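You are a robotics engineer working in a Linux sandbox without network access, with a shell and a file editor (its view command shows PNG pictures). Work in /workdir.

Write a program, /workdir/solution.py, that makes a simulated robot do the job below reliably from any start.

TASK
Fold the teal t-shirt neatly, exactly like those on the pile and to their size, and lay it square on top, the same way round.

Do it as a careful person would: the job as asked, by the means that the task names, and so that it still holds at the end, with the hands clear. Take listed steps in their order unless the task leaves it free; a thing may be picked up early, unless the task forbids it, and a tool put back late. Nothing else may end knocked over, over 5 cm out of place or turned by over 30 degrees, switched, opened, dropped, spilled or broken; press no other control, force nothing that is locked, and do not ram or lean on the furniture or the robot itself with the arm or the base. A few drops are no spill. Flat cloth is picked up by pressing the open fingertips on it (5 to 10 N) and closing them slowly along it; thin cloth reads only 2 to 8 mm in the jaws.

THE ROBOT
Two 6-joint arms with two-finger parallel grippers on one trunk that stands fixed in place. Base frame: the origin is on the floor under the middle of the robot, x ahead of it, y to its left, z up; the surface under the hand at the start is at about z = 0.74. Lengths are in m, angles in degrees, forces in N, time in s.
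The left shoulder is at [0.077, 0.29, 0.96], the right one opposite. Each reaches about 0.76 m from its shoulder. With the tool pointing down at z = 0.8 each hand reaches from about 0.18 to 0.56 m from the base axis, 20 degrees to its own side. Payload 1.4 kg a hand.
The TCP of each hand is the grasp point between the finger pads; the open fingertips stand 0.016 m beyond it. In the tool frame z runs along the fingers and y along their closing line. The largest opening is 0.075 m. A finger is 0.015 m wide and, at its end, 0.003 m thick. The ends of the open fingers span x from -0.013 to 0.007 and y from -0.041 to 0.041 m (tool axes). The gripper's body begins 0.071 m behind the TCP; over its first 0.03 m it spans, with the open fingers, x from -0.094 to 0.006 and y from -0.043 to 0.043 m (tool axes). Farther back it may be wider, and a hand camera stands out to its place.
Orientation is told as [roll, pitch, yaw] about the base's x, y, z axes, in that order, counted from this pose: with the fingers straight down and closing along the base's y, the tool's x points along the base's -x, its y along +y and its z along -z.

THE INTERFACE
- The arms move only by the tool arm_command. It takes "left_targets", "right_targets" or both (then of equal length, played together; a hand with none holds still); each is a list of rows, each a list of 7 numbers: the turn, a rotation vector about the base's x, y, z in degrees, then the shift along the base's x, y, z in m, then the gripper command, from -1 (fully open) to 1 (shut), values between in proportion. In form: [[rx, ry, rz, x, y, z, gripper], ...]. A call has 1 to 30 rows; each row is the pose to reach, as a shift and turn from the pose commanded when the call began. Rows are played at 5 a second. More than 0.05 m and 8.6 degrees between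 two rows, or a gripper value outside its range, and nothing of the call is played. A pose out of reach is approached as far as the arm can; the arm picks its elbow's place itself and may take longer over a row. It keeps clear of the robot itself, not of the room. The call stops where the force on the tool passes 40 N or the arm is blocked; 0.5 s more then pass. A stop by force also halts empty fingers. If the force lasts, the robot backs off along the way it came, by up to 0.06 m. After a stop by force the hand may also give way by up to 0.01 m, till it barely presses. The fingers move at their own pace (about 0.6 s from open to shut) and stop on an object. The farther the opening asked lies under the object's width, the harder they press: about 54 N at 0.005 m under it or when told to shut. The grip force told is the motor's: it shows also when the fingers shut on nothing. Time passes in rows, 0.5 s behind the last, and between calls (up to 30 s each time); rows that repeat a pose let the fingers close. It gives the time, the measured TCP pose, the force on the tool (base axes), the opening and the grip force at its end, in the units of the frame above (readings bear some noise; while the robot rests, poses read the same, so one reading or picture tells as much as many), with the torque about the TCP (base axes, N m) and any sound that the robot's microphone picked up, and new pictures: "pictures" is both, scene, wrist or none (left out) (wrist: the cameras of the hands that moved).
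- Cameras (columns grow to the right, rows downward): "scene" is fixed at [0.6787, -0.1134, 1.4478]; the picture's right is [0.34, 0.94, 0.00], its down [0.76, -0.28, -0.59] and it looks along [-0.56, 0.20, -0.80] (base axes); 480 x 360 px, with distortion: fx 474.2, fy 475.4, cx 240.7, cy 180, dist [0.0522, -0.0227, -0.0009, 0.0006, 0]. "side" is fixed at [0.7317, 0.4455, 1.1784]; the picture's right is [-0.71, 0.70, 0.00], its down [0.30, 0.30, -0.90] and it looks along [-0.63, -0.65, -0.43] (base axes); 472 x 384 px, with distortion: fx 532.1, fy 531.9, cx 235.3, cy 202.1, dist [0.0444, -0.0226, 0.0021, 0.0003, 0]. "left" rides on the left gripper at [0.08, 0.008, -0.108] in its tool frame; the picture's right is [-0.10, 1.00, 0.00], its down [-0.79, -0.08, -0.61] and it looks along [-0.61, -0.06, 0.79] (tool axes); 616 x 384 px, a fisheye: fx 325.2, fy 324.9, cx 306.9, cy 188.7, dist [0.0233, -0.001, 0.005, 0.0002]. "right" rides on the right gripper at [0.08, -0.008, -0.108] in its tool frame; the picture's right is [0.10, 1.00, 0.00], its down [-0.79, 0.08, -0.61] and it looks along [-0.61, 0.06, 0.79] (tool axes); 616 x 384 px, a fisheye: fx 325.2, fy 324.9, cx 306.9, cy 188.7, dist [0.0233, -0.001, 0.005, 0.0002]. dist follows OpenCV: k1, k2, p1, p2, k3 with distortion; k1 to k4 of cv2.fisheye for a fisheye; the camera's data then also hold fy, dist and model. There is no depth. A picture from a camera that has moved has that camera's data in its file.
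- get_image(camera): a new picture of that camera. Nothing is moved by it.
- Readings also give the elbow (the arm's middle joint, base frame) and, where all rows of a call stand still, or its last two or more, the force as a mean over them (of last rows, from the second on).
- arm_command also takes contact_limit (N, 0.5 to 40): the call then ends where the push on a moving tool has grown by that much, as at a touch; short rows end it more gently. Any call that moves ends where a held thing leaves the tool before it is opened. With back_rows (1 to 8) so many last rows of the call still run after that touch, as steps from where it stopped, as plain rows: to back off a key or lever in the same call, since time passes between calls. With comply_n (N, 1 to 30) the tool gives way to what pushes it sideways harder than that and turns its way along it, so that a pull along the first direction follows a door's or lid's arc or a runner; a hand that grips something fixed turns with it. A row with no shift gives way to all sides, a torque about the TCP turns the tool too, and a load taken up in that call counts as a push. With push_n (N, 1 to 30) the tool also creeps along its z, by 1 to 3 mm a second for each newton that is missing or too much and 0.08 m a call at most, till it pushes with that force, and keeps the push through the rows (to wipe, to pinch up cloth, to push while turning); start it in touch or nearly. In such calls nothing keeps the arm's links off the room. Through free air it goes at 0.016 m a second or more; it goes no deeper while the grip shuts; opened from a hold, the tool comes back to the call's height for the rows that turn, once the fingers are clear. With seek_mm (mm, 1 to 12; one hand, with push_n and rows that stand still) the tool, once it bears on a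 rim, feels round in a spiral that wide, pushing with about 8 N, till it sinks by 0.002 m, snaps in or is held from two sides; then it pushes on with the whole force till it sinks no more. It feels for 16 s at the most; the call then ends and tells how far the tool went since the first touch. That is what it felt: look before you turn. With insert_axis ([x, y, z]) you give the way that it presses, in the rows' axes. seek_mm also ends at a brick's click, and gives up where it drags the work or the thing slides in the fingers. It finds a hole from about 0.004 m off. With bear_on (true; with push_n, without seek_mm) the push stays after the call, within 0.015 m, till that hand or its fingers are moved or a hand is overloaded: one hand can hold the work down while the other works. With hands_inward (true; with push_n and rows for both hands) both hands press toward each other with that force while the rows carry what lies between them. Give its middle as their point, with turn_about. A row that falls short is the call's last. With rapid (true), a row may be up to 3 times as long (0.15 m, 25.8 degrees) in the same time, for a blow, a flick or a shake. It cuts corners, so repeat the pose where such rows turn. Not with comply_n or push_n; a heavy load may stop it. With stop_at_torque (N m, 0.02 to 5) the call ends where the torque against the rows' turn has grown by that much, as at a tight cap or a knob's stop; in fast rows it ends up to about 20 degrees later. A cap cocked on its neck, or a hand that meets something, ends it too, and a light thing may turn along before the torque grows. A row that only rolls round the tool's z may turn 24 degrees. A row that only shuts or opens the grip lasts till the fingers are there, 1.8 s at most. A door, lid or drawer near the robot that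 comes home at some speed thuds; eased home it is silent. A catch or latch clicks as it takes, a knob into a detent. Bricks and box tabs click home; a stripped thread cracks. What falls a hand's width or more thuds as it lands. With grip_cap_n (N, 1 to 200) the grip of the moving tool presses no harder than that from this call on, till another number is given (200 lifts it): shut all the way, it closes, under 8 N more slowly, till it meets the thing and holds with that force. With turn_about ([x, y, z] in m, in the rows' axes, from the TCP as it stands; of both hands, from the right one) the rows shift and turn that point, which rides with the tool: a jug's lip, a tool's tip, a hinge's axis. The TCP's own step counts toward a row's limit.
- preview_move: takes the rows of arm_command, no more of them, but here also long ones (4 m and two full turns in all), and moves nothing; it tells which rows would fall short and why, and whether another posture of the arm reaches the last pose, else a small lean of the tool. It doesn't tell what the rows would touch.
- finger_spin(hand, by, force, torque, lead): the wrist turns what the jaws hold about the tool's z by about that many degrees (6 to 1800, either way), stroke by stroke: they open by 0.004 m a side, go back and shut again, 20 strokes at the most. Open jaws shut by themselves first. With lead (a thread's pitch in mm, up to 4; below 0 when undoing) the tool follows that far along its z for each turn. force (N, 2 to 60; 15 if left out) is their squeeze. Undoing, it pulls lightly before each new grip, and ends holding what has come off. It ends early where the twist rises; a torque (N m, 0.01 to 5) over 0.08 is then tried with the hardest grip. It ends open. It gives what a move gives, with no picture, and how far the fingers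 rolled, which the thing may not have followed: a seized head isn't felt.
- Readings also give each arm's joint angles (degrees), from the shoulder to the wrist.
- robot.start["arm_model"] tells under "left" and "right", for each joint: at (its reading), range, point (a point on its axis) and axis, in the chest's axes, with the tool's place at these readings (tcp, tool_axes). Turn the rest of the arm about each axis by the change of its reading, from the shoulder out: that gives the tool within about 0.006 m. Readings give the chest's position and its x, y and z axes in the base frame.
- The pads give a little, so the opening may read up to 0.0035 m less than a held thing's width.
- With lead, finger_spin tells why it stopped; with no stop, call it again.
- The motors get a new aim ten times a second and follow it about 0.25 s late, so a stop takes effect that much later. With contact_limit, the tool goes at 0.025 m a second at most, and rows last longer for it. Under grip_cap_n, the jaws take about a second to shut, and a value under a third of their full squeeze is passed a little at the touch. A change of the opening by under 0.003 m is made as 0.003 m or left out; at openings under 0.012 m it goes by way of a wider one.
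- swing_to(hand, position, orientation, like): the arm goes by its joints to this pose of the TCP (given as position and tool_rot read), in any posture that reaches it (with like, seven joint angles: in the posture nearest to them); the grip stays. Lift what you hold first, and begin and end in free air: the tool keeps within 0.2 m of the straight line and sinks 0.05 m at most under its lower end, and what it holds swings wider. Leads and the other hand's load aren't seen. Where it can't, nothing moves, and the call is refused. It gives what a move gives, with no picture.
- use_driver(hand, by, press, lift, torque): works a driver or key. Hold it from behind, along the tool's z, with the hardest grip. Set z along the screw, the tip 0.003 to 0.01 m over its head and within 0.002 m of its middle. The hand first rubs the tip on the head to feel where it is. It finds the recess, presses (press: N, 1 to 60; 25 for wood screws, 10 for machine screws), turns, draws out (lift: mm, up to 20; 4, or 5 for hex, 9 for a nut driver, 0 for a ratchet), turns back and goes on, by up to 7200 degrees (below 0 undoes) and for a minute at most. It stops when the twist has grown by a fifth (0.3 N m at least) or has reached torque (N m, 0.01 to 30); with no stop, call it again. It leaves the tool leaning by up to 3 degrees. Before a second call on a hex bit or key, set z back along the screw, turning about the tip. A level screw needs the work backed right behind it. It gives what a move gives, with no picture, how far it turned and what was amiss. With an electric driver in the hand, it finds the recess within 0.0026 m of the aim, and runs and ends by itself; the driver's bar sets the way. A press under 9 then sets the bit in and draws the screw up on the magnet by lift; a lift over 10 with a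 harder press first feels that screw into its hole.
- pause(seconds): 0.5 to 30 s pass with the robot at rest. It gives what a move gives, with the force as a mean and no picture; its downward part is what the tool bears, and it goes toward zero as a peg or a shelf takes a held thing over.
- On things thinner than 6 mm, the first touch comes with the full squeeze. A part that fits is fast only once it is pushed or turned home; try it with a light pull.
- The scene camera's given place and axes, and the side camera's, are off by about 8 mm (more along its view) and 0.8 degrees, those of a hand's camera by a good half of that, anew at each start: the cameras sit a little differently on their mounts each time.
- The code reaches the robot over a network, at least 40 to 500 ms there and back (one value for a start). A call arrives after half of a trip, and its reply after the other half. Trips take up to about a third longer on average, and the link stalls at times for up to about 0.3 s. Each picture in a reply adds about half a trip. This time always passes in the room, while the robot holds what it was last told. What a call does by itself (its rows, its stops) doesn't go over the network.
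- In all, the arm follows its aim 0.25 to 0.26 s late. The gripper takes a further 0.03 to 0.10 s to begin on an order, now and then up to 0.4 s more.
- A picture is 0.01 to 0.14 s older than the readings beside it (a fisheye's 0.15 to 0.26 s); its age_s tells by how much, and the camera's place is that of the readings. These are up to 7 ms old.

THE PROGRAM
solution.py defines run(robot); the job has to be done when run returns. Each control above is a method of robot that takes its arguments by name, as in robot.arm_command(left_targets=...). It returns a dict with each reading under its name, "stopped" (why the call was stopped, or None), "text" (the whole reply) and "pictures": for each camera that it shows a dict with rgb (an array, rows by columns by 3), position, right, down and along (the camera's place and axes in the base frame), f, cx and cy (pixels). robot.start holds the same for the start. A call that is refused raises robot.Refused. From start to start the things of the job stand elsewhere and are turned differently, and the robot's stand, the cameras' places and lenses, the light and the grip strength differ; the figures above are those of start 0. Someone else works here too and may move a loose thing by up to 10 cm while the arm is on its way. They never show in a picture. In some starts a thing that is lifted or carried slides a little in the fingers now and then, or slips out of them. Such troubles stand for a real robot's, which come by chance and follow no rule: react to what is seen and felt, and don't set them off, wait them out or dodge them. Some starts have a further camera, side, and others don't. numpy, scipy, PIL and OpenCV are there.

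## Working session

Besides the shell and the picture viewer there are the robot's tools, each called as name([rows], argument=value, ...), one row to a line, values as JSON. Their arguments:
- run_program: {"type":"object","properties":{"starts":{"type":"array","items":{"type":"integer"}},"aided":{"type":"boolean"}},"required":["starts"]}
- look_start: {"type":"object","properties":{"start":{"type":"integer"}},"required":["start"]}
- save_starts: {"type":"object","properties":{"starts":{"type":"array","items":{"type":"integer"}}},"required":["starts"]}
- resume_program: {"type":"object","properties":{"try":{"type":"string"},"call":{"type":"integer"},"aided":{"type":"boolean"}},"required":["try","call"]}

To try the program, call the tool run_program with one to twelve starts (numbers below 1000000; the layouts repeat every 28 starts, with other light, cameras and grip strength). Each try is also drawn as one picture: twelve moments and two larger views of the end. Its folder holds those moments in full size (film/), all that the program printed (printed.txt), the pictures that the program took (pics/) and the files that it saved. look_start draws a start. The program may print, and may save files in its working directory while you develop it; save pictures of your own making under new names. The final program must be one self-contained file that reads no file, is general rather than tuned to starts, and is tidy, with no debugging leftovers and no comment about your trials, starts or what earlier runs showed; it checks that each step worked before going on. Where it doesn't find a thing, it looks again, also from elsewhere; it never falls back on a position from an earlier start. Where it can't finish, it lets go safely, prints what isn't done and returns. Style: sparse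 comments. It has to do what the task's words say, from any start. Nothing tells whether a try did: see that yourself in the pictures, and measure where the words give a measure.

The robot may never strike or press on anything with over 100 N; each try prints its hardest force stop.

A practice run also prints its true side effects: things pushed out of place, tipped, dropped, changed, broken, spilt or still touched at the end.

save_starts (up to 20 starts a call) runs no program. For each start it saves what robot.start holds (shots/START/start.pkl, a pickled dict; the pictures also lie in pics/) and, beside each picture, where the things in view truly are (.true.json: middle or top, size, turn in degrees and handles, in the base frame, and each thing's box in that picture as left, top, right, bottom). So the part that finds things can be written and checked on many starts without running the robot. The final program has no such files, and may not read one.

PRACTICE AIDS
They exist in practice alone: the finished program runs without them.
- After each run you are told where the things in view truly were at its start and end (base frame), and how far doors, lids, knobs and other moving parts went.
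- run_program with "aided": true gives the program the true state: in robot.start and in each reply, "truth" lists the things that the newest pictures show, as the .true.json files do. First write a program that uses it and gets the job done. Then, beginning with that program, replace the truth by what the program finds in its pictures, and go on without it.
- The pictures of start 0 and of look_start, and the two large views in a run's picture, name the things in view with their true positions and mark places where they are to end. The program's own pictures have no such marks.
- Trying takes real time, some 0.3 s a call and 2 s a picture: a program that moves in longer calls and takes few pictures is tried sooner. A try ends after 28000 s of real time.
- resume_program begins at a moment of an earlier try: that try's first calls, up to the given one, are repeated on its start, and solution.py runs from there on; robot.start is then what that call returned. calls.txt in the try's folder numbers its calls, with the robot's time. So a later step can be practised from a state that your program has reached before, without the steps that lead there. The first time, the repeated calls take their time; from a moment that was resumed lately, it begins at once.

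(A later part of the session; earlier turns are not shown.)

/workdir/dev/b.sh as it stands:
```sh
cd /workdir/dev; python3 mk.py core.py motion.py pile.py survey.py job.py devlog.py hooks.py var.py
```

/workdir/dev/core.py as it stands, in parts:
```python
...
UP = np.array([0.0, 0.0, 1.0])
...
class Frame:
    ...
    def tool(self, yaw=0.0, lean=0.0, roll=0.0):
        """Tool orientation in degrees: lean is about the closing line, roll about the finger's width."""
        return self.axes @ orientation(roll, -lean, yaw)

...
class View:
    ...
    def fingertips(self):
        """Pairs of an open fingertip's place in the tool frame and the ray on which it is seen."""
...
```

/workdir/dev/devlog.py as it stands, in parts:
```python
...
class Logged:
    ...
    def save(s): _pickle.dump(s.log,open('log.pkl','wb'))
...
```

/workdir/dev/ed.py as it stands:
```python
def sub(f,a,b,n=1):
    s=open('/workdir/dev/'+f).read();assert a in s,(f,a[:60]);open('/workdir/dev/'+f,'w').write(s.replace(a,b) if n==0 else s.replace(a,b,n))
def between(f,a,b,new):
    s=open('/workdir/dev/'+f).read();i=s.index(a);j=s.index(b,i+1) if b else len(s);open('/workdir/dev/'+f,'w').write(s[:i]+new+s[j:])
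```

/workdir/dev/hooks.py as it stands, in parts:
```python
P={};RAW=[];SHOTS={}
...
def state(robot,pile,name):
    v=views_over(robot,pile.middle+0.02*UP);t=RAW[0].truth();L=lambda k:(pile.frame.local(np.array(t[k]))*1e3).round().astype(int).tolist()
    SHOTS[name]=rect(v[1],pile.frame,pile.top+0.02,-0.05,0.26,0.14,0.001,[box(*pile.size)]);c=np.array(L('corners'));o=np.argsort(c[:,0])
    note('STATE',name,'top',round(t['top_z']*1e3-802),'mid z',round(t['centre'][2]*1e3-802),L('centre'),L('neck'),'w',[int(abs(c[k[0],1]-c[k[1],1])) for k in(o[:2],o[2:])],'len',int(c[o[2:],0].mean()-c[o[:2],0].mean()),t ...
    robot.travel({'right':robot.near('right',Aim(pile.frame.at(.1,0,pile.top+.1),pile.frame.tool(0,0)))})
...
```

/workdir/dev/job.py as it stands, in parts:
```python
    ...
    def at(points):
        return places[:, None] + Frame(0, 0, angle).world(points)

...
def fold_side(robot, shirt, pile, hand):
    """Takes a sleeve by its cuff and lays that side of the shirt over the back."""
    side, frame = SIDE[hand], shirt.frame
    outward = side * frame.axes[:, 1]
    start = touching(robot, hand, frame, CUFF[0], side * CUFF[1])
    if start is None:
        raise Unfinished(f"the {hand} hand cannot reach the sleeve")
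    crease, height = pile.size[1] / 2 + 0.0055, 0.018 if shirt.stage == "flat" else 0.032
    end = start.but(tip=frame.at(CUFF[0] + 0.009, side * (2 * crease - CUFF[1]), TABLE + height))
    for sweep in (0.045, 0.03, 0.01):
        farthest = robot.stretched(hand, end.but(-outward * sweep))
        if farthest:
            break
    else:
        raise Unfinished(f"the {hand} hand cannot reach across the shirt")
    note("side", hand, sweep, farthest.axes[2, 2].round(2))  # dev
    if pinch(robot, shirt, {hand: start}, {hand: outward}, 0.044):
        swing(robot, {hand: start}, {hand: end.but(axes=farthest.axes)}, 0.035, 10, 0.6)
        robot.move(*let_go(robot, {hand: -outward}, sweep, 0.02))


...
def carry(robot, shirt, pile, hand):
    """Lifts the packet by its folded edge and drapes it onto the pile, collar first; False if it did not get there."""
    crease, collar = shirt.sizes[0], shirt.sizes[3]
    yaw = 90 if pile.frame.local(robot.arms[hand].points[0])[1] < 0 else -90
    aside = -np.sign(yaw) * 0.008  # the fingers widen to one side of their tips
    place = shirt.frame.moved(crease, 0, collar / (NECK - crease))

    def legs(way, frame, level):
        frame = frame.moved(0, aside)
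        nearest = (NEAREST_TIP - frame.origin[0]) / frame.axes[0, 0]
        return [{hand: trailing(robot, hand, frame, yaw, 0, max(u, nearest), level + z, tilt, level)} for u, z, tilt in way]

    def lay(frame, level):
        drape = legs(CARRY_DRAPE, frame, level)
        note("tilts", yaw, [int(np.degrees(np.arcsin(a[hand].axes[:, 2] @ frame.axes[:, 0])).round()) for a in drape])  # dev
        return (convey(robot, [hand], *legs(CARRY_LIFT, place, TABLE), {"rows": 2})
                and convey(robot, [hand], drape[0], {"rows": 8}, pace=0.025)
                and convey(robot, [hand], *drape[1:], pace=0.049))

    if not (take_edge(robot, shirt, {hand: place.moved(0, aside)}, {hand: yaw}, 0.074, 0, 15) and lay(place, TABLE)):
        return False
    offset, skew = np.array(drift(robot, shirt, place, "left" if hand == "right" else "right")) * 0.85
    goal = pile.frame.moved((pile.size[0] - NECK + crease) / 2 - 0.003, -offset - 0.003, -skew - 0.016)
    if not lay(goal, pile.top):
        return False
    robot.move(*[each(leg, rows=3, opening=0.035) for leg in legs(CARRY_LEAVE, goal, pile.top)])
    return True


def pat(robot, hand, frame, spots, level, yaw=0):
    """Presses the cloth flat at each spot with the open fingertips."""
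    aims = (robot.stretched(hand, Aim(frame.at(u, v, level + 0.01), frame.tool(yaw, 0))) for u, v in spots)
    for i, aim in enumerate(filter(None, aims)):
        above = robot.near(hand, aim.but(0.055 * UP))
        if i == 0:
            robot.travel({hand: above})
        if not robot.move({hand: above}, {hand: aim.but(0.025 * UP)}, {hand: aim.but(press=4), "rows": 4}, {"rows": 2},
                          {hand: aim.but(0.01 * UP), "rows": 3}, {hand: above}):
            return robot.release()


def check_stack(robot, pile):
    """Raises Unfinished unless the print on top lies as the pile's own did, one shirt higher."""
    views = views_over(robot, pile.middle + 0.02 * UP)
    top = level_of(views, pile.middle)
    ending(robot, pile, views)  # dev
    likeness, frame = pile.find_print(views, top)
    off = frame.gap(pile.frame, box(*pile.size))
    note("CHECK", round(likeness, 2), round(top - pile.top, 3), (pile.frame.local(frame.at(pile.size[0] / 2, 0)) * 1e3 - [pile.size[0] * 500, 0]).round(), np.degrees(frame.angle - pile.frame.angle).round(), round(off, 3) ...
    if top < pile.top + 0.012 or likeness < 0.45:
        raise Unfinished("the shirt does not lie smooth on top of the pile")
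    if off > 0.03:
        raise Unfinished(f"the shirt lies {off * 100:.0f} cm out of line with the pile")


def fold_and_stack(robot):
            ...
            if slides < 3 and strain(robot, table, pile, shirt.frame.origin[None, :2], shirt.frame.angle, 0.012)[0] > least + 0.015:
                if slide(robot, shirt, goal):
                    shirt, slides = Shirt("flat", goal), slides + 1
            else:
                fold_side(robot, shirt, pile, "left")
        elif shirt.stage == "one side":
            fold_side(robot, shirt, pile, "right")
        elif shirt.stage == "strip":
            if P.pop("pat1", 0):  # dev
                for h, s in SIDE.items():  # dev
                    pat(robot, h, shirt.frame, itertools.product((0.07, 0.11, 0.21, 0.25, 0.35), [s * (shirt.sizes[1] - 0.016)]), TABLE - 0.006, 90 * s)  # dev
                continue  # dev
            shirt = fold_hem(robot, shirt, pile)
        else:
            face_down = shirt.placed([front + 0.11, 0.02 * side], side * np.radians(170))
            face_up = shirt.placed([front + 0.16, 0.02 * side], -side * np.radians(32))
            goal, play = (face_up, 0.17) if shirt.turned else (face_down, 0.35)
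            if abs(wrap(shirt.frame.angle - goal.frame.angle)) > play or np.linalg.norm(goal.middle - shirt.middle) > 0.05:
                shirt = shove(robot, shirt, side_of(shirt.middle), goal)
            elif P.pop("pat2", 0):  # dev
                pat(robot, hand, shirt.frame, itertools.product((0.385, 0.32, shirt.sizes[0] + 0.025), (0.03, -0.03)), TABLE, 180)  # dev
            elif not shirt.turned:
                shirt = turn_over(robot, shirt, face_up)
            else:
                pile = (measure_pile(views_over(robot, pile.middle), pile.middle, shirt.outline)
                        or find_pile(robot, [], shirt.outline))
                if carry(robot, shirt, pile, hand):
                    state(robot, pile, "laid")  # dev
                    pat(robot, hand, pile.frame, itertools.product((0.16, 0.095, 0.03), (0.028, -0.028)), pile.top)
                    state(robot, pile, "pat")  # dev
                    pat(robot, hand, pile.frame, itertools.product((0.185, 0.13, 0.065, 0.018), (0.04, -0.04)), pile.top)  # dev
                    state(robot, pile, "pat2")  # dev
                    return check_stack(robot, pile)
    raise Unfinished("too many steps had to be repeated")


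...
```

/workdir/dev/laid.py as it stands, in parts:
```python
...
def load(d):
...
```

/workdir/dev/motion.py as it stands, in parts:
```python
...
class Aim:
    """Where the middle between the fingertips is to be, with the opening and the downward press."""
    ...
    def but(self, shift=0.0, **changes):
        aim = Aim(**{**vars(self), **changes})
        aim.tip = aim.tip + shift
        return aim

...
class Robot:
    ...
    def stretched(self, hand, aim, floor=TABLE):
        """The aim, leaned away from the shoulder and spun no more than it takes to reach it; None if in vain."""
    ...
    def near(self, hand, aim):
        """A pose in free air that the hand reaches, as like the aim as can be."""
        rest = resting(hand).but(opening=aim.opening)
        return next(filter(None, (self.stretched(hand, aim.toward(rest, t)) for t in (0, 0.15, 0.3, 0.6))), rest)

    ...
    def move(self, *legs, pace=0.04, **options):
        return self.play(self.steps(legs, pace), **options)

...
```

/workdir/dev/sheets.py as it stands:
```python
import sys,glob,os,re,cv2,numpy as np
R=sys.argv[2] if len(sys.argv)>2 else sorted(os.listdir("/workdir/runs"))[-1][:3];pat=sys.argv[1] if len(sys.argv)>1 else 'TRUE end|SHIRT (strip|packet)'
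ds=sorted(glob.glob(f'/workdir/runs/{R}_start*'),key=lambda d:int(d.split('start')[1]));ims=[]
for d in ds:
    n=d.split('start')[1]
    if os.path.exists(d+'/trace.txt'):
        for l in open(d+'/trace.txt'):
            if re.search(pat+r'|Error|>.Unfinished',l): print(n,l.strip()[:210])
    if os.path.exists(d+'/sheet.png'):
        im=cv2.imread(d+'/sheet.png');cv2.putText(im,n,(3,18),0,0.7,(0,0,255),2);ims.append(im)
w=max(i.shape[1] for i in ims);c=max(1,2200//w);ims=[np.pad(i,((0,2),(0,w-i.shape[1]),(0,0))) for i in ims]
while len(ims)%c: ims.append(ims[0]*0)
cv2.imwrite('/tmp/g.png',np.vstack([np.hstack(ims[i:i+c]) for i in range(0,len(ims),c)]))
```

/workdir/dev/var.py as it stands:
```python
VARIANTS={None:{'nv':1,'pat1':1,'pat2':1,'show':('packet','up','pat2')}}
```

View /tmp/a.png

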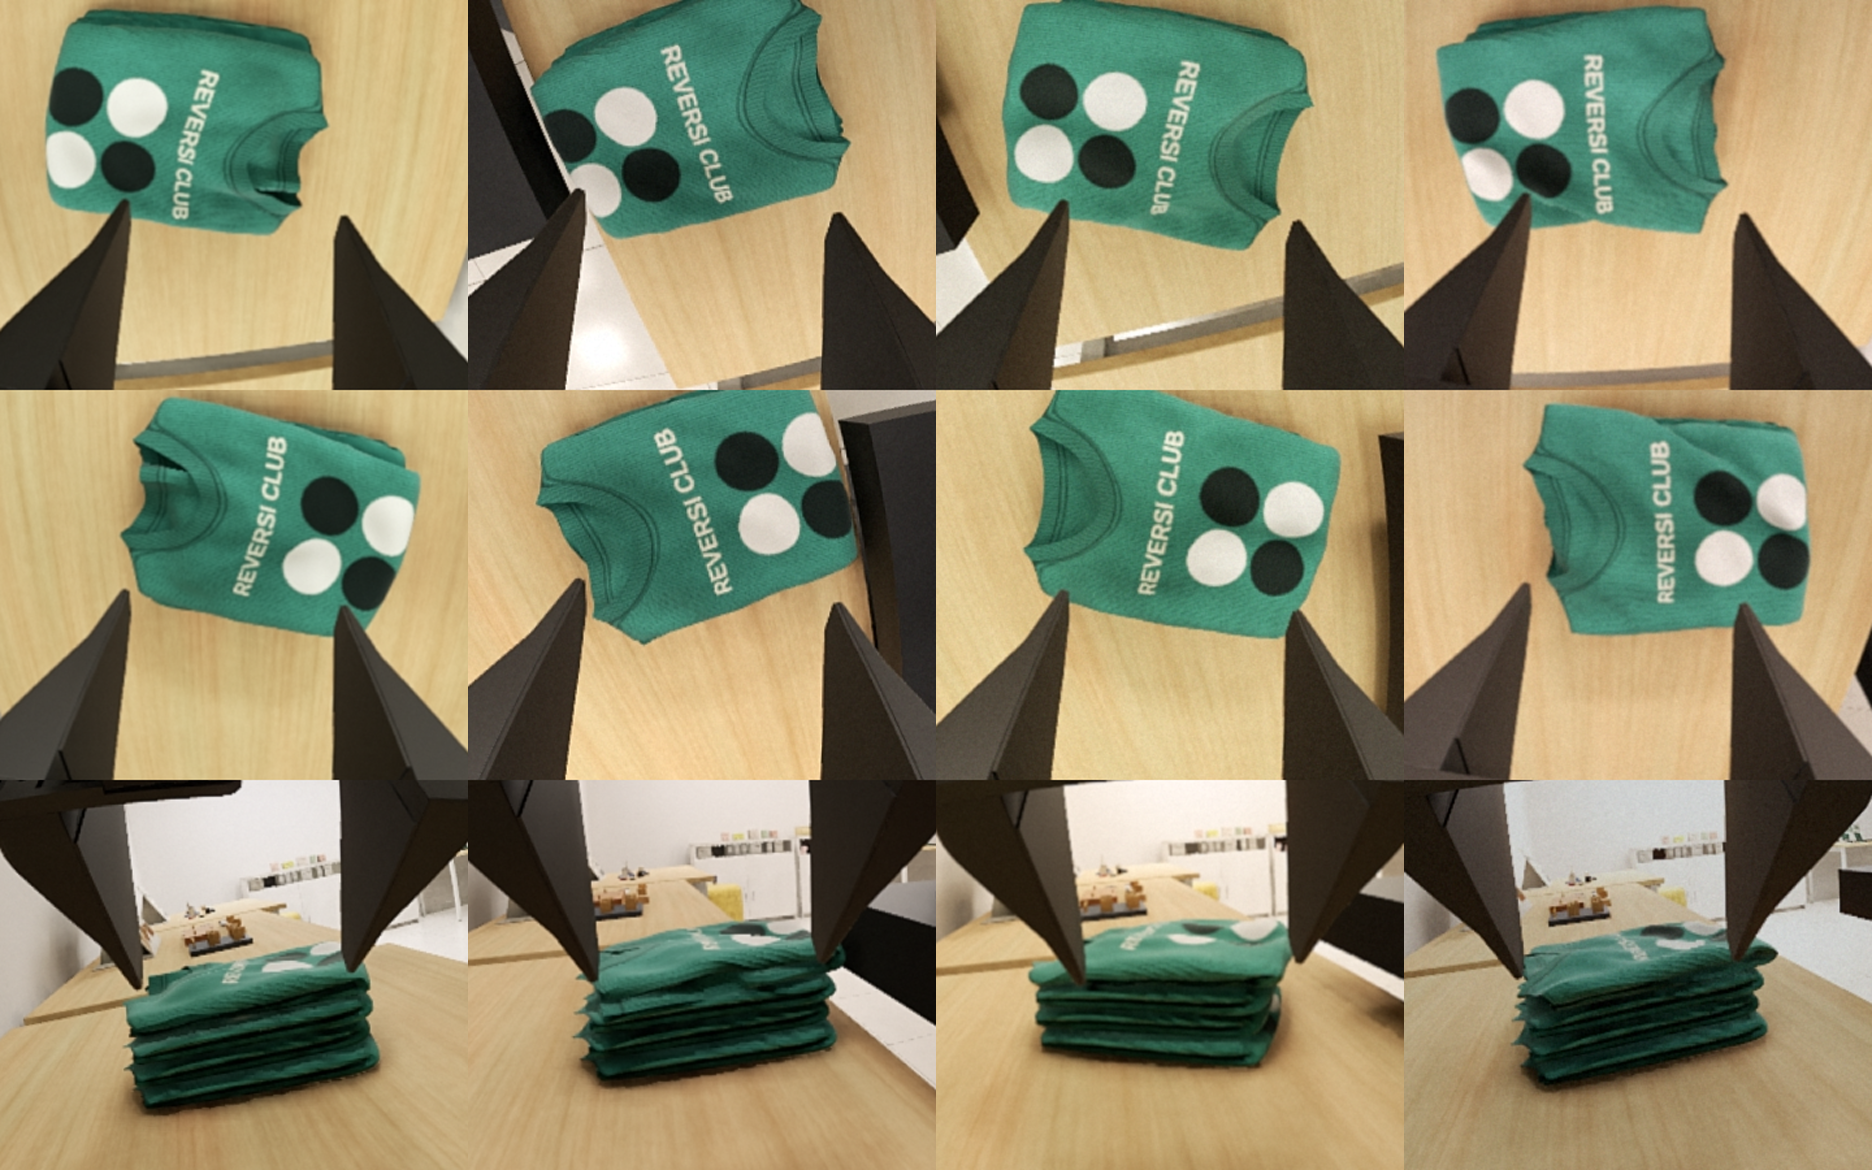

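```bash
cd /workdir/dev && cp job.py old/job_048.py && cat > /tmp/e.py <<'E'
from ed import *
f='job.py'
between(f,'def pat(','def check_stack(','''def pat(robot, pile, hand):
    """Presses the shirt flat on the pile with the open fingertips."""
    for u, v in itertools.product((0.77, 0.46, 0.14), (0.16, -0.16)):
        aim = robot.stretched(hand, Aim(pile.frame.at(*pile.size * [u, v], pile.top + 0.01), pile.frame.tool()))
        if aim:
            above = robot.near(hand, aim.but(0.055 * UP))
            if not robot.move({hand: above}, {hand: aim.but(0.025 * UP)}, {hand: aim.but(press=4), "rows": 4}, {"rows": 2},
                              {hand: aim.but(0.01 * UP), "rows": 3}, {hand: above}):
                robot.move({hand: above})


''')
between(f,'''                    state(robot, pile, "laid")''','''                    return check_stack''','''                    pat(robot, pile, hand)
''')
between(f,'''            if P.pop("pat1"''','''            shirt = fold_hem''','')
between(f,'''            elif P.pop("pat2"''','''            elif not shirt.turned''','')
sub(f,'pile.size[1] / 2 + 0.0055,','pile.size[1] / 2 + 0.007,')
sub(f,'-offset - 0.003,','-offset - 0.002,')
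open('var.py','w').write("VARIANTS={None:{'nv':1,'show':('packet','up','end')}}\n")
E
PYTHONPATH=. python3 /tmp/e.py; ./b.sh; python3 gw.py 047 048 | tail -4; grep -h "^#1[01][0-9]" ../runs/047_start2/trace.txt | cut -c1-110 | head -14
```

```text
46 keys
  90   47    9  231  154  161  167  176    9   36   -2
60 70 4 [214. 167. 171. 180. 187.   8.  33.   1.] [4. 4. 1. 7. 7. 4. 0. 1.]
70 75 5 [223. 164. 176. 174. 183.   9.  31.   2.] [ 5.  5.  4. 13. 14.  8.  3.  2.]
75 200 15 [222. 162. 171. 171. 184.  13.  34.  -1.] [ 7.  7.  7. 11. 10.  9.  2.  2.]
#100 arm_command t=300.8 wall 24  | r n14 [0.613, -0.258, 0.875] F[-5, 0, -1] w74.9 g0
#101 arm_command t=304.5 wall 21  | r n14 [0.6, -0.311, 0.875] F[-4, 0, -2] w74.9 g0
#102 arm_command t=308.4 wall 21  | r n15 [0.554, -0.241, 0.877] F[8, 1, 0] w74.9 g0
#103 arm_command t=311.9 wall 17  | r n14 [0.54, -0.296, 0.876] F[3, 1, -1] w74.9 g0
#104 arm_command t=315.7 wall 17  | r n15 [0.494, -0.224, 0.874] F[0, 0, -1] w74.9 g0
#105 arm_command t=319.3 wall 14  | r n14 [0.48, -0.28, 0.874] F[0, 1, -2] w74.9 g0
#106 arm_command t=323.1 wall 3  | r n15 [0.556, -0.286, 1.026] F[2, 1, -1] w74.9 g0
#107 arm_command t=324.2 wall 1  | r n2 [0.556, -0.287, 1.026] F[4, 0, 1] w74.9 g0
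#108 arm_command t=330.1 wall 3  | r n24 [0.549, -0.251, 1.023] F[-6, -1, -5] w74.9 g0
#109 arm_command t=331.3 wall 2  | r n2 [0.549, -0.251, 1.024] F[-2, 0, -2] w74.9 g0
#110 arm_command t=334.2 wall 2  | r n10 [0.552, -0.27, 0.925] F[2, 0, 2] w74.9 g0
#111 arm_command t=338.1 wall 2  | r n15 [0.556, -0.286, 1.026] F[8, 2, 4] w74.9 g0
#112 arm_command t=339.2 wall 2  | r n2 [0.556, -0.286, 1.026] F[5, 0, 2] w74.9 g0
#113 arm_command t=345.1 wall 3  | r n24 [0.549, -0.252, 1.022] F[-1, 1, -1] w74.9 g0
```

run_program(starts=[3,8,11,19,9,22,1,16,24,26,27,23], aided=true)

```text
start 3: the program ran to its end; ended at 294 s after 107 calls; force stops 0; side effects: none; picture: runs/049_start3/film.png
truly, at the start (base frame, m): teal t-shirt middle [0.432, 0.071, 0.742], its own corners (two of the hem, then the upper outer ends) [[0.187, -0.075, 0.742], [0.215, 0.257, 0.742], [0.568, 0.313, 0.743], [0.525, -0.19, 0.743]], the middle of its top edge [0.634, 0.054, 0.742], 100% lying open; folded teal t-shirt middle [0.345, -0.4, 0.792], turned -115.0 degrees; folded teal t-shirt middle [0.351, -0.403, 0.771], turned -114.0 degrees; folded teal t-shirt middle [0.348, -0.394, 0.75], turned -117.0 degrees
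truly, at the end (base frame, m): teal t-shirt middle [0.338, -0.396, 0.814], its own corners (two of the hem, then the upper outer ends) [[0.43, -0.432, 0.82], [0.429, -0.462, 0.82], [0.392, -0.393, 0.816], [0.34, -0.469, 0.813]], the middle of its top edge [0.434, -0.444, 0.822], 26% lying open; folded teal t-shirt middle [0.345, -0.4, 0.792], turned -115.0 degrees; folded teal t-shirt middle [0.351, -0.403, 0.771], turned -114.0 degrees; folded teal t-shirt middle [0.348, -0.394, 0.75], turned -117.0 degrees

start 8: the program ran to its end; ended at 304 s after 107 calls; force stops 0; side effects: none; picture: runs/049_start8/film.png
truly, at the start (base frame, m): teal t-shirt middle [0.537, 0.097, 0.742], its own corners (two of the hem, then the upper outer ends) [[0.326, -0.095, 0.742], [0.288, 0.236, 0.742], [0.623, 0.36, 0.743], [0.68, -0.141, 0.743]], the middle of its top edge [0.739, 0.12, 0.742], 100% lying open; folded teal t-shirt middle [0.505, -0.303, 0.792], turned -98.0 degrees; folded teal t-shirt middle [0.515, -0.312, 0.771], turned -97.0 degrees; folded teal t-shirt middle [0.509, -0.308, 0.75], turned -100.0 degrees
truly, at the end (base frame, m): teal t-shirt middle [0.485, -0.307, 0.816], its own corners (two of the hem, then the upper outer ends) [[0.602, -0.306, 0.813], [0.587, -0.335, 0.81], [0.524, -0.274, 0.816], [0.487, -0.351, 0.813]], the middle of its top edge [0.586, -0.332, 0.831], 25% lying open; folded teal t-shirt middle [0.505, -0.303, 0.792], turned -98.0 degrees; folded teal t-shirt middle [0.515, -0.312, 0.771], turned -97.0 degrees; folded teal t-shirt middle [0.509, -0.308, 0.75], turned -100.0 degrees

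start 11: the program ran to its end; ended at 291 s after 106 calls; force stops 0; side effects: none; picture: runs/049_start11/film.png
truly, at the start (base frame, m): teal t-shirt middle [0.457, 0.138, 0.742], its own corners (two of the hem, then the upper outer ends) [[0.275, -0.081, 0.742], [0.191, 0.241, 0.742], [0.504, 0.412, 0.743], [0.632, -0.077, 0.743]], the middle of its top edge [0.653, 0.19, 0.742], 100% lying open; folded teal t-shirt middle [0.4, -0.312, 0.792], turned -107.0 degrees; folded teal t-shirt middle [0.408, -0.32, 0.771], turned -106.0 degrees; folded teal t-shirt middle [0.404, -0.312, 0.75], turned -108.0 degrees
truly, at the end (base frame, m): teal t-shirt middle [0.387, -0.307, 0.814], its own corners (two of the hem, then the upper outer ends) [[0.493, -0.323, 0.815], [0.465, -0.326, 0.818], [0.425, -0.289, 0.816], [0.421, -0.372, 0.811]], the middle of its top edge [0.487, -0.339, 0.806], 25% lying open; folded teal t-shirt middle [0.4, -0.312, 0.792], turned -107.0 degrees; folded teal t-shirt middle [0.408, -0.32, 0.771], turned -106.0 degrees; folded teal t-shirt middle [0.404, -0.312, 0.75], turned -108.0 degrees

start 19: the program ran to its end; ended at 341 s after 107 calls; force stops 0; side effects: none; picture: runs/049_start19/film.png
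truly, at the start (base frame, m): teal t-shirt middle [0.486, -0.007, 0.742], its own corners (two of the hem, then the upper outer ends) [[0.239, -0.149, 0.742], [0.273, 0.182, 0.742], [0.626, 0.233, 0.743], [0.575, -0.27, 0.743]], the middle of its top edge [0.688, -0.027, 0.742], 100% lying open; folded teal t-shirt middle [0.295, -0.397, 0.792], turned -90.0 degrees; folded teal t-shirt middle [0.308, -0.398, 0.771], turned -89.0 degrees; folded teal t-shirt middle [0.3, -0.395, 0.75], turned -91.0 degrees
truly, at the end (base frame, m): teal t-shirt middle [0.278, -0.392, 0.815], its own corners (two of the hem, then the upper outer ends) [[0.371, -0.376, 0.808], [0.384, -0.383, 0.809], [0.306, -0.349, 0.818], [0.309, -0.467, 0.804]], the middle of its top edge [0.384, -0.395, 0.824], 24% lying open; folded teal t-shirt middle [0.295, -0.397, 0.792], turned -90.0 degrees; folded teal t-shirt middle [0.308, -0.398, 0.771], turned -89.0 degrees; folded teal t-shirt middle [0.3, -0.395, 0.75], turned -91.0 degrees

start 9: the program ran to its end; ended at 335 s after 107 calls; force stops 0; side effects: none; picture: runs/049_start9/film.png
truly, at the start (base frame, m): teal t-shirt middle [0.464, 0.131, 0.742], its own corners (two of the hem, then the upper outer ends) [[0.25, -0.057, 0.742], [0.218, 0.275, 0.742], [0.554, 0.394, 0.743], [0.603, -0.109, 0.743]], the middle of its top edge [0.666, 0.151, 0.742], 100% lying open; folded teal t-shirt middle [0.523, -0.334, 0.792], turned -98.0 degrees; folded teal t-shirt middle [0.533, -0.343, 0.771], turned -97.0 degrees; folded teal t-shirt middle [0.527, -0.338, 0.75], turned -100.0 degrees
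truly, at the end (base frame, m): teal t-shirt middle [0.51, -0.331, 0.815], its own corners (two of the hem, then the upper outer ends) [[0.606, -0.344, 0.819], [0.597, -0.354, 0.808], [0.578, -0.315, 0.816], [0.55, -0.392, 0.818]], the middle of its top edge [0.615, -0.343, 0.819], 26% lying open; folded teal t-shirt middle [0.523, -0.334, 0.792], turned -98.0 degrees; folded teal t-shirt middle [0.533, -0.343, 0.771], turned -97.0 degrees; folded teal t-shirt middle [0.527, -0.338, 0.75], turned -100.0 degrees

start 22: the program ran to its end; ended at 288 s after 106 calls; force stops 0; side effects: none; picture: runs/049_start22/film.png
truly, at the start (base frame, m): teal t-shirt middle [0.519, 0.052, 0.742], its own corners (two of the hem, then the upper outer ends) [[0.304, -0.134, 0.742], [0.274, 0.197, 0.742], [0.609, 0.313, 0.743], [0.656, -0.189, 0.743]], the middle of its top edge [0.721, 0.071, 0.742], 100% lying open; folded teal t-shirt middle [0.488, -0.308, 0.792], turned -85.0 degrees; folded teal t-shirt middle [0.5, -0.304, 0.771], turned -84.0 degrees; folded teal t-shirt middle [0.494, -0.301, 0.75], turned -87.0 degrees
truly, at the end (base frame, m): teal t-shirt middle [0.478, -0.308, 0.815], its own corners (two of the hem, then the upper outer ends) [[0.56, -0.286, 0.82], [0.585, -0.319, 0.811], [0.515, -0.282, 0.82], [0.539, -0.352, 0.812]], the middle of its top edge [0.591, -0.301, 0.808], 27% lying open; folded teal t-shirt middle [0.488, -0.308, 0.792], turned -85.0 degrees; folded teal t-shirt middle [0.5, -0.304, 0.771], turned -84.0 degrees; folded teal t-shirt middle [0.494, -0.301, 0.75], turned -87.0 degrees

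start 1: the program ran to its end; ended at 296 s after 107 calls; force stops 0; side effects: none; picture: runs/049_start1/film.png
truly, at the start (base frame, m): teal t-shirt middle [0.503, 0.077, 0.742], its own corners (two of the hem, then the upper outer ends) [[0.309, -0.132, 0.742], [0.243, 0.195, 0.742], [0.566, 0.347, 0.743], [0.665, -0.148, 0.743]], the middle of its top edge [0.702, 0.117, 0.742], 100% lying open; folded teal t-shirt middle [0.385, -0.306, 0.792], turned -118.0 degrees; folded teal t-shirt middle [0.391, -0.308, 0.771], turned -117.0 degrees; folded teal t-shirt middle [0.388, -0.301, 0.75], turned -119.0 degrees
truly, at the end (base frame, m): teal t-shirt middle [0.382, -0.299, 0.814], its own corners (two of the hem, then the upper outer ends) [[0.473, -0.328, 0.822], [0.462, -0.36, 0.812], [0.451, -0.293, 0.818], [0.412, -0.357, 0.812]], the middle of its top edge [0.478, -0.342, 0.816], 27% lying open; folded teal t-shirt middle [0.381, -0.304, 0.792], turned -118.0 degrees; folded teal t-shirt middle [0.391, -0.308, 0.771], turned -117.0 degrees; folded teal t-shirt middle [0.388, -0.301, 0.75], turned -119.0 degrees

start 16: the program ran to its end; ended at 304 s after 106 calls; force stops 0; side effects: none; picture: runs/049_start16/film.png
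truly, at the start (base frame, m): teal t-shirt middle [0.574, 0.123, 0.742], its own corners (two of the hem, then the upper outer ends) [[0.373, -0.08, 0.742], [0.318, 0.249, 0.742], [0.646, 0.391, 0.743], [0.729, -0.107, 0.743]], the middle of its top edge [0.774, 0.156, 0.742], 100% lying open; folded teal t-shirt middle [0.559, -0.318, 0.792], turned -67.0 degrees
truly, at the end (base frame, m): teal t-shirt middle [0.545, -0.322, 0.816], its own corners (two of the hem, then the upper outer ends) [[0.585, -0.227, 0.808], [0.641, -0.321, 0.809], [0.595, -0.266, 0.819], [0.593, -0.281, 0.803]], the middle of its top edge [0.66, -0.295, 0.804], 29% lying open; folded teal t-shirt middle [0.559, -0.318, 0.792], turned -67.0 degrees; folded teal t-shirt middle [0.569, -0.32, 0.771], turned -66.0 degrees; folded teal t-shirt middle [0.562, -0.315, 0.75], turned -68.0 degrees

start 24: the program ran to its end; ended at 299 s after 107 calls; force stops 0; side effects: none; picture: runs/049_start24/film.png
truly, at the start (base frame, m): teal t-shirt middle [0.49, 0.125, 0.742], its own corners (two of the hem, then the upper outer ends) [[0.265, -0.05, 0.742], [0.252, 0.283, 0.742], [0.595, 0.382, 0.743], [0.614, -0.123, 0.743]], the middle of its top edge [0.693, 0.133, 0.742], 100% lying open; folded teal t-shirt middle [0.476, -0.351, 0.792], turned -117.0 degrees; folded teal t-shirt middle [0.483, -0.353, 0.771], turned -116.0 degrees; folded teal t-shirt middle [0.479, -0.345, 0.75], turned -119.0 degrees
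truly, at the end (base frame, m): teal t-shirt middle [0.471, -0.351, 0.816], its own corners (two of the hem, then the upper outer ends) [[0.587, -0.382, 0.818], [0.536, -0.414, 0.809], [0.535, -0.323, 0.822], [0.48, -0.412, 0.815]], the middle of its top edge [0.565, -0.409, 0.81], 26% lying open; folded teal t-shirt middle [0.476, -0.351, 0.792], turned -117.0 degrees; folded teal t-shirt middle [0.483, -0.353, 0.771], turned -116.0 degrees; folded teal t-shirt middle [0.479, -0.345, 0.75], turned -119.0 degrees

start 26: the program ran to its end; ended at 316 s after 108 calls; force stops 0; side effects: none; picture: runs/049_start26/film.png
truly, at the start (base frame, m): teal t-shirt middle [0.44, 0.122, 0.742], its own corners (two of the hem, then the upper outer ends) [[0.227, -0.067, 0.742], [0.193, 0.265, 0.742], [0.529, 0.385, 0.743], [0.58, -0.117, 0.743]], the middle of its top edge [0.642, 0.143, 0.742], 100% lying open; folded teal t-shirt middle [0.401, -0.319, 0.792], turned -110.0 degrees; folded teal t-shirt middle [0.408, -0.326, 0.771], turned -109.0 degrees; folded teal t-shirt middle [0.404, -0.317, 0.75], turned -111.0 degrees
truly, at the end (base frame, m): teal t-shirt middle [0.383, -0.31, 0.815], its own corners (two of the hem, then the upper outer ends) [[0.484, -0.327, 0.81], [0.458, -0.37, 0.812], [0.432, -0.295, 0.818], [0.419, -0.376, 0.813]], the middle of its top edge [0.49, -0.35, 0.804], 27% lying open; folded teal t-shirt middle [0.4, -0.319, 0.792], turned -110.0 degrees; folded teal t-shirt middle [0.408, -0.326, 0.771], turned -109.0 degrees; folded teal t-shirt middle [0.404, -0.317, 0.75], turned -111.0 degrees

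start 27: the program ran to its end; ended at 302 s after 100 calls; force stops 0; side effects: none; picture: runs/049_start27/film.png
truly, at the start (base frame, m): teal t-shirt middle [0.494, -0.035, 0.742], its own corners (two of the hem, then the upper outer ends) [[0.303, -0.247, 0.742], [0.233, 0.079, 0.742], [0.553, 0.236, 0.743], [0.659, -0.257, 0.743]], the middle of its top edge [0.692, 0.008, 0.742], 100% lying open; folded teal t-shirt middle [0.453, -0.531, 0.792], turned -67.0 degrees; folded teal t-shirt middle [0.463, -0.533, 0.771], turned -66.0 degrees; folded teal t-shirt middle [0.456, -0.528, 0.75], turned -69.0 degrees
truly, at the end (base frame, m): teal t-shirt middle [0.437, -0.535, 0.816], its own corners (two of the hem, then the upper outer ends) [[0.524, -0.506, 0.812], [0.491, -0.544, 0.81], [0.474, -0.486, 0.816], [0.484, -0.561, 0.828]], the middle of its top edge [0.547, -0.497, 0.811], 26% lying open; folded teal t-shirt middle [0.453, -0.531, 0.792], turned -67.0 degrees; folded teal t-shirt middle [0.463, -0.533, 0.771], turned -66.0 degrees; folded teal t-shirt middle [0.456, -0.528, 0.75], turned -69.0 degrees

start 23: the program ran to its end; ended at 305 s after 106 calls; force stops 0; side effects: none; picture: runs/049_start23/film.png
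truly, at the start (base frame, m): teal t-shirt middle [0.537, 0.06, 0.742], its own corners (two of the hem, then the upper outer ends) [[0.266, -0.029, 0.742], [0.367, 0.289, 0.742], [0.723, 0.266, 0.743], [0.57, -0.215, 0.743]], the middle of its top edge [0.73, -0.001, 0.742], 100% lying open; folded teal t-shirt middle [0.377, -0.344, 0.792], turned -91.0 degrees; folded teal t-shirt middle [0.388, -0.347, 0.771], turned -90.0 degrees; folded teal t-shirt middle [0.381, -0.343, 0.75], turned -93.0 degrees
truly, at the end (base frame, m): teal t-shirt middle [0.371, -0.341, 0.814], its own corners (two of the hem, then the upper outer ends) [[0.47, -0.327, 0.811], [0.475, -0.352, 0.818], [0.407, -0.331, 0.817], [0.416, -0.387, 0.813]], the middle of its top edge [0.48, -0.349, 0.82], 26% lying open; folded teal t-shirt middle [0.377, -0.344, 0.792], turned -91.0 degrees; folded teal t-shirt middle [0.388, -0.347, 0.771], turned -90.0 degrees; folded teal t-shirt middle [0.381, -0.343, 0.75], turned -93.0 degrees
```

```bash
cd /workdir/dev; python3 score.py; python3 wid.py; python3 gw.py 049 | head -13 | cut -c1-20 | tr '\n' ';'; python3 sheets.py xxx
```

```text
   1 neck 103  12 hd   3 pr   2 wid 154 189 over   8  -8 fold -106 hem  -5 th 32 dr 3. -6.3 off 0.008 [-4. -0.] 
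   3 neck  99  -2 hd  -1 pr   0 wid 158 182 over  -8   0 fold -111 hem   3 th 32 dr -6. 2.4 off 0.004  
   8 neck  84 -17 hd   0 pr  -2 wid 156 161 over -26  -2 fold -113 hem  12 th 34 dr 9. -8.2 off 0.024  
   9 neck  92   4 hd   0 pr   2 wid 150 189 over   4  -4 fold -113 hem  -8 th 31 dr -5. -2.1 off 0.014  
  11 neck  91   0 hd   0 pr  -2 wid 158 177 over  -6  -6 fold -115 hem   1 th 32 dr 7. -8.6 off 0.009  
  16 neck 102 -18 hd   1 pr  -6 wid 151 208 over   8  12 fold -122 hem -28 th 36 dr 3. -1.6 off 0.028  
  19 neck  89   2 hd   1 pr   2 wid 150 169 over  -4 -16 fold -112 hem   0 th 33 dr -6. 2.7 off 0.015  
  22 neck 103  -2 hd   1 pr   0 wid 156 175 over  -8  -6 fold -115 hem  -7 th 35 dr 8. -4.5 off 0.011  
  23 neck 103  -3 hd   2 pr   0 wid 157 191 over   4  -2 fold -106 hem  -5 th 33 dr -7. 0.4 off 0.006  
  24 neck 106 -11 hd  -3 pr  -4 wid 158 177 over -14   2 fold -104 hem   7 th 33 dr 7. -7.3 off 0.021  
  26 neck  95   2 hd  -1 pr  -2 wid 166 189 over   2  -2 fold -124 hem -13 th 33 dr -6. 3.5 off 0.009 [-1. -0.] 
  27 neck 100  -5 hd  -2 pr  -2 wid 148 180 over  -2  -6 fold -121 hem -25 th 39 dr -8. 2.0 off 0.01  
mean neck  97.2 -3.2 hd  0.1 pr -1.0 wid 155 182 over  -3  -3 fold -113 hem  -5 th 33
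sd   neck   6.6  8.3 hd  1.5 pr  2.4 wid   4  11 over   9   6 fold    6 hem  11 th  2
   1 167 180 204 | 157 193 203 | 144 188 198 | 154 190 193
   3 166 168 200 | 160 174 184 | 148 174 195 | 158 182 193
   8 165 179 192 | 161 169 183 | 146 165 186 | 156 161 197
   9 155 162 197 | 146 186 200 | 134 177 194 | 150 189 192
  11 166 171 207 | 157 169 199 | 140 171 198 | 158 177 198
  16 177 179 205 | 161 199 206 | 151 197 197 | 156 207 194
  19 152 163 195 | 147 161 192 | 137 162 191 | 150 169 189
  22 166 164 206 | 149 165 206 | 151 167 204 | 157 175 202
  23 166 175 200 | 156 179 201 | 145 189 196 | 157 192 197
  24 164 180 198 | 160 173 197 | 144 175 196 | 158 178 194
  26 174 172 203 | 167 186 199 | 160 180 198 | 167 188 201
  27 154 174 212 | 147 176 204 | 129 178 206 | 149 179 203
mean 164 172 202 | 156 177 198 | 144 177 197 | 156 182 196
 std   7   6   5 |   7  11   7 |   8  10   5 |   5  11   4
grip run st crease d;  73   49   24  224 ;  74   49   23  219 ;  75   49   27  211 ;  76   49   16  204 ;  76   49   22  218 ;  76   49   26  216 ;  79   49   11  221 ;  80   49    3  229 ;  80   49   19  230 ;  81   49    1  215 ;  82   49    8  234 ;  82   49    9  220 ;
```

View /tmp/g.png

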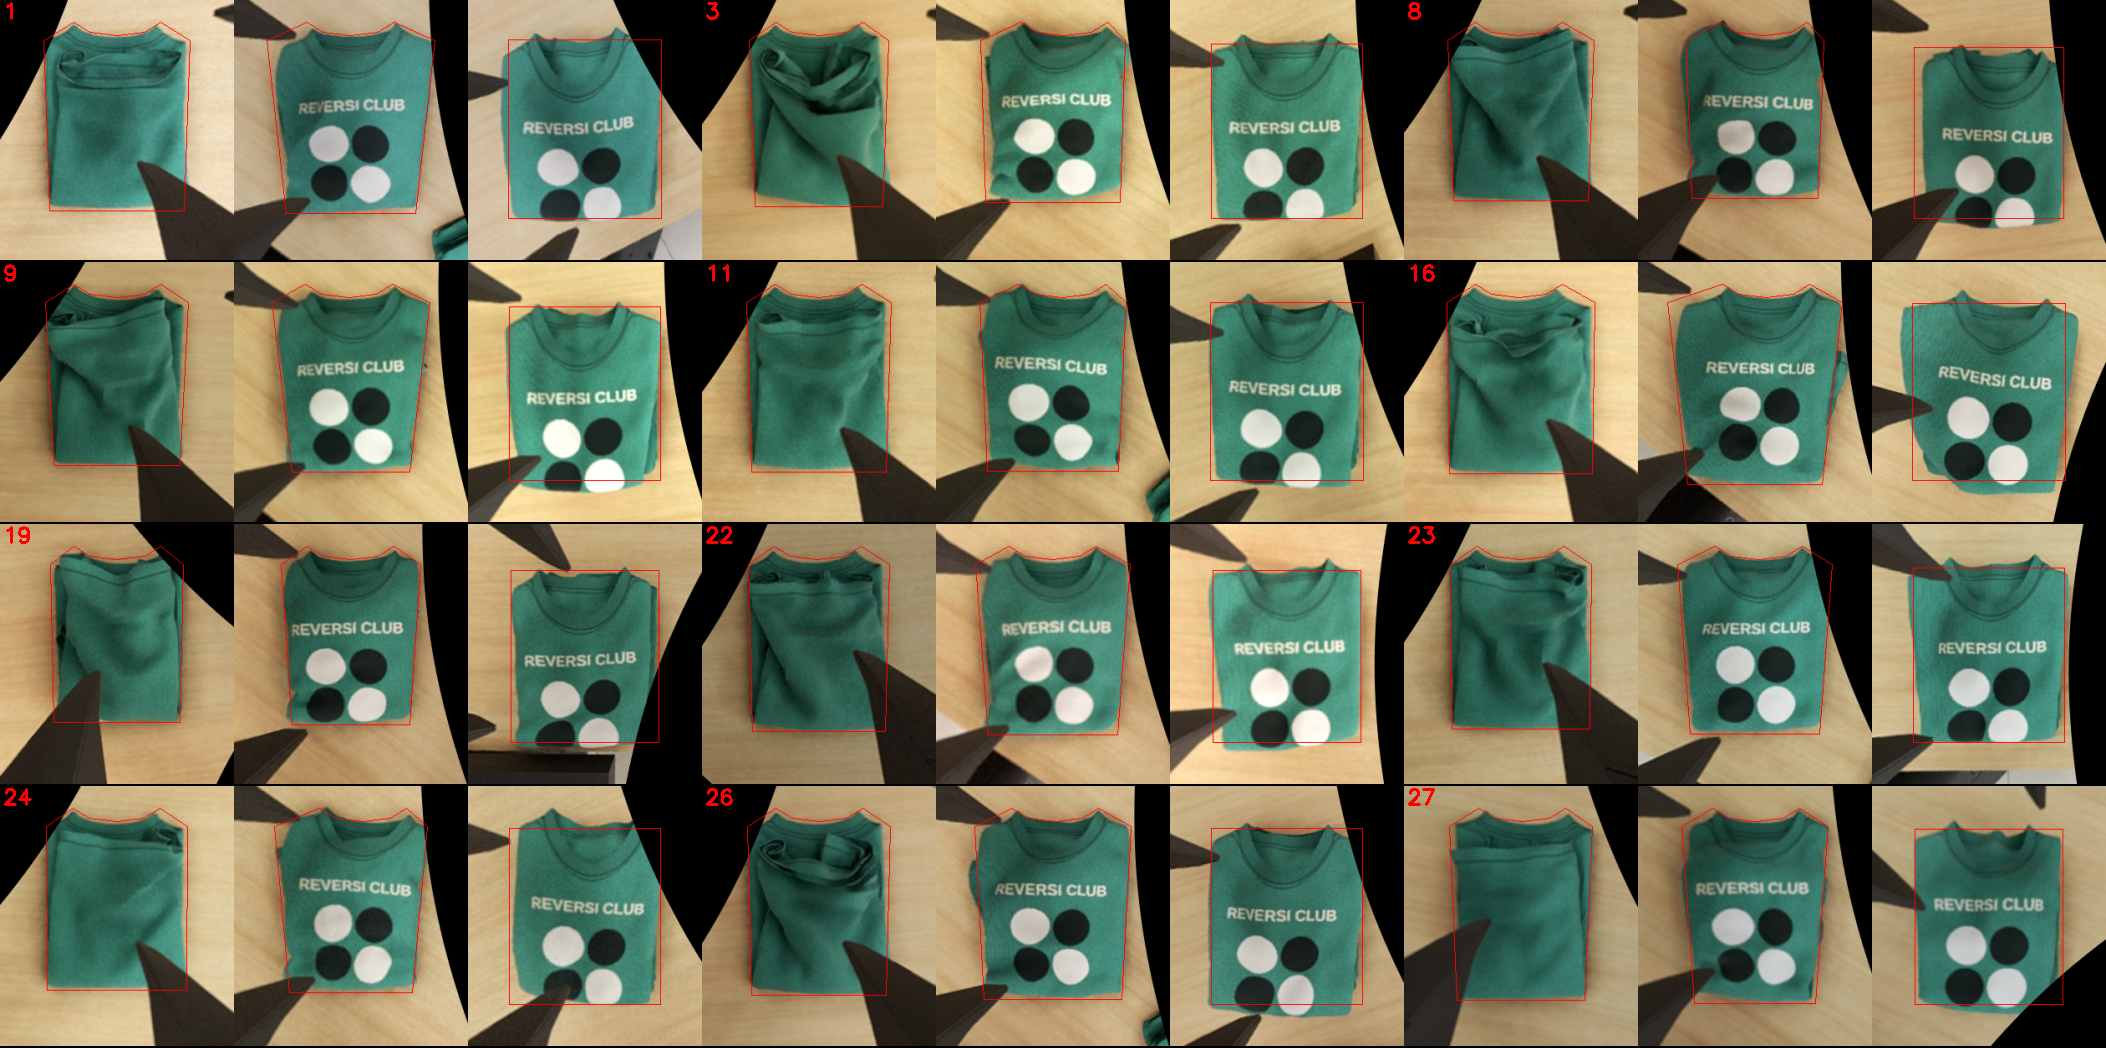

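```bash
cd /workdir/dev && cat > reg.py <<'E'
import pickle,glob,sys,re,os,numpy as np
np.set_printoptions(suppress=True,linewidth=200,precision=2)
def W(t):
    c=np.array(t['corners'])[:,:2];ax=np.array(t['neck'][:2])-t['centre'][:2];ax/=np.linalg.norm(ax);o=np.argsort(c@ax)
    a,b=c[o[:2]],c[o[2:]];return [np.linalg.norm(a[0]-a[1])*1e3,np.linalg.norm(b[0]-b[1])*1e3,np.linalg.norm(a.mean(0)-b.mean(0))*1e3]
num=lambda s:[float(x) for x in s.split()]
A=[]
for R in sys.argv[1:]:
 for d in sorted(glob.glob(f'/workdir/runs/{R}_start*')):
    T=open(d+'/trace.txt').read();L=pickle.load(open(d+'/log.pkl','rb'))
    g=lambda st,k=0:num(re.findall(r'SHIRT %s \[.*?\] \S+ \[(.*?)\]'%st,T)[k])
    t=next(t for _,_,r in L[::-1] for t in r.get('truth') or [] if t['name']=='teal t-shirt')
    ps=num(re.findall(r'> pile \S+ \S+ \[(.*?)\]',T)[0]);pk=g('packet');up=g('packet',-1);reh=num(re.search(r'DRIFT \[.*?\] \S+ \[(.*?)\]',T)[1])
    A.append([int(R),int(d.split('start')[1]),ps[0]*1e3,ps[1]*1e3,*g('one side'),*g('strip')[1:3],*pk[:3],*up[:3],*reh[1:3],*W(t),t['lies_open']*100])
A=np.array(A);N='run st pileL pileW one_lo one_hi str_lo str_hi crease pk_lo pk_hi up_cr up_lo up_hi reh_lo reh_hi end_f end_s end_len open'.split()
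np.save('/tmp/A.npy',A);C=np.corrcoef(A.T)
print('            mean    sd  between-start sd | corr with end_f end_s end_len open')
for i,n in enumerate(N[2:],2):
    G=[A[A[:,1]==s,i] for s in set(A[:,1]) if (A[:,1]==s).sum()>1];w=sum(((g-g.mean())**2).sum() for g in G)/sum(len(g)-1 for g in G)
    print(n.ljust(8),'%7.1f %5.1f %5.1f |'%(A[:,i].mean(),A[:,i].std(),max(A[:,i].var()-w,0)**.5),C[i,-4:])
for s in (8,19,3,9,16,15,25,11):
    print(s,A[A[:,1]==s,2:].mean(0).round().astype(int))
E
python3 reg.py 045 047 048 049
```

```text
            mean    sd  between-start sd | corr with end_f end_s end_len open
pileL      205.8   2.7   2.6 | [0.34 0.28 0.15 0.39]
pileW      178.2   1.7   1.5 | [0.46 0.22 0.02 0.36]
one_lo      74.8   8.0   6.5 | [0.48 0.15 0.14 0.34]
one_hi      87.4   3.1   1.9 | [0.03 0.01 0.07 0.1 ]
str_lo      79.4   5.8   4.9 | [0.64 0.18 0.25 0.61]
str_hi      87.3   2.5   1.8 | [ 0.07  0.37 -0.33  0.2 ]
crease     223.1   5.7   4.6 | [-0.34 -0.03 -0.57 -0.41]
pk_lo       80.3   3.3   2.6 | [0.43 0.38 0.02 0.56]
pk_hi       85.6   2.5   1.5 | [ 0.22  0.54 -0.16  0.56]
up_cr      221.1   6.8   2.7 | [-0.3  -0.22 -0.54 -0.61]
up_lo       76.6   3.7   2.7 | [0.64 0.23 0.27 0.62]
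up_hi       91.9   5.1   3.4 | [ 0.15  0.54 -0.24  0.4 ]
reh_lo      79.8   4.0   0.0 | [0.47 0.04 0.28 0.44]
reh_hi      89.4   5.0   3.7 | [ 0.11  0.8  -0.21  0.61]
end_f      155.1   5.9   2.9 | [1.   0.01 0.2  0.49]
end_s      183.3  12.2   0.0 | [ 0.01  1.   -0.34  0.63]
end_len    196.7   5.0   0.0 | [ 0.2  -0.34  1.    0.26]
open        26.0   1.2   0.2 | [0.49 0.63 0.26 1.  ]
8 [201 176  64  88  76  88 228  82  84 229  76  86  80  84 153 174 195  25]
19 [203 176  70  84  71  85 232  76  82 228  72  88  77  85 151 178 193  25]
3 [205 179  80  88  87  83 218  78  83 217  80  87  82  84 161 170 202  26]
9 [204 178  59  85  72  86 226  76  84 223  70  95  78  85 150 176 197  25]
16 [208 181  75  88  89  91 222  86  90 215  80 102  84 100 158 197 191  28]
15 [204 178  80  89  80  89 229  82  88 223  77  94  78  94 152 190 195  27]
25 [208 180  82  86  84  88 216  84  86 216  81  94  82  89 158 185 199  26]
11 [209 181  80  88  83  91 220  83  88 221  78  95  82  90 161 185 197  26]
```

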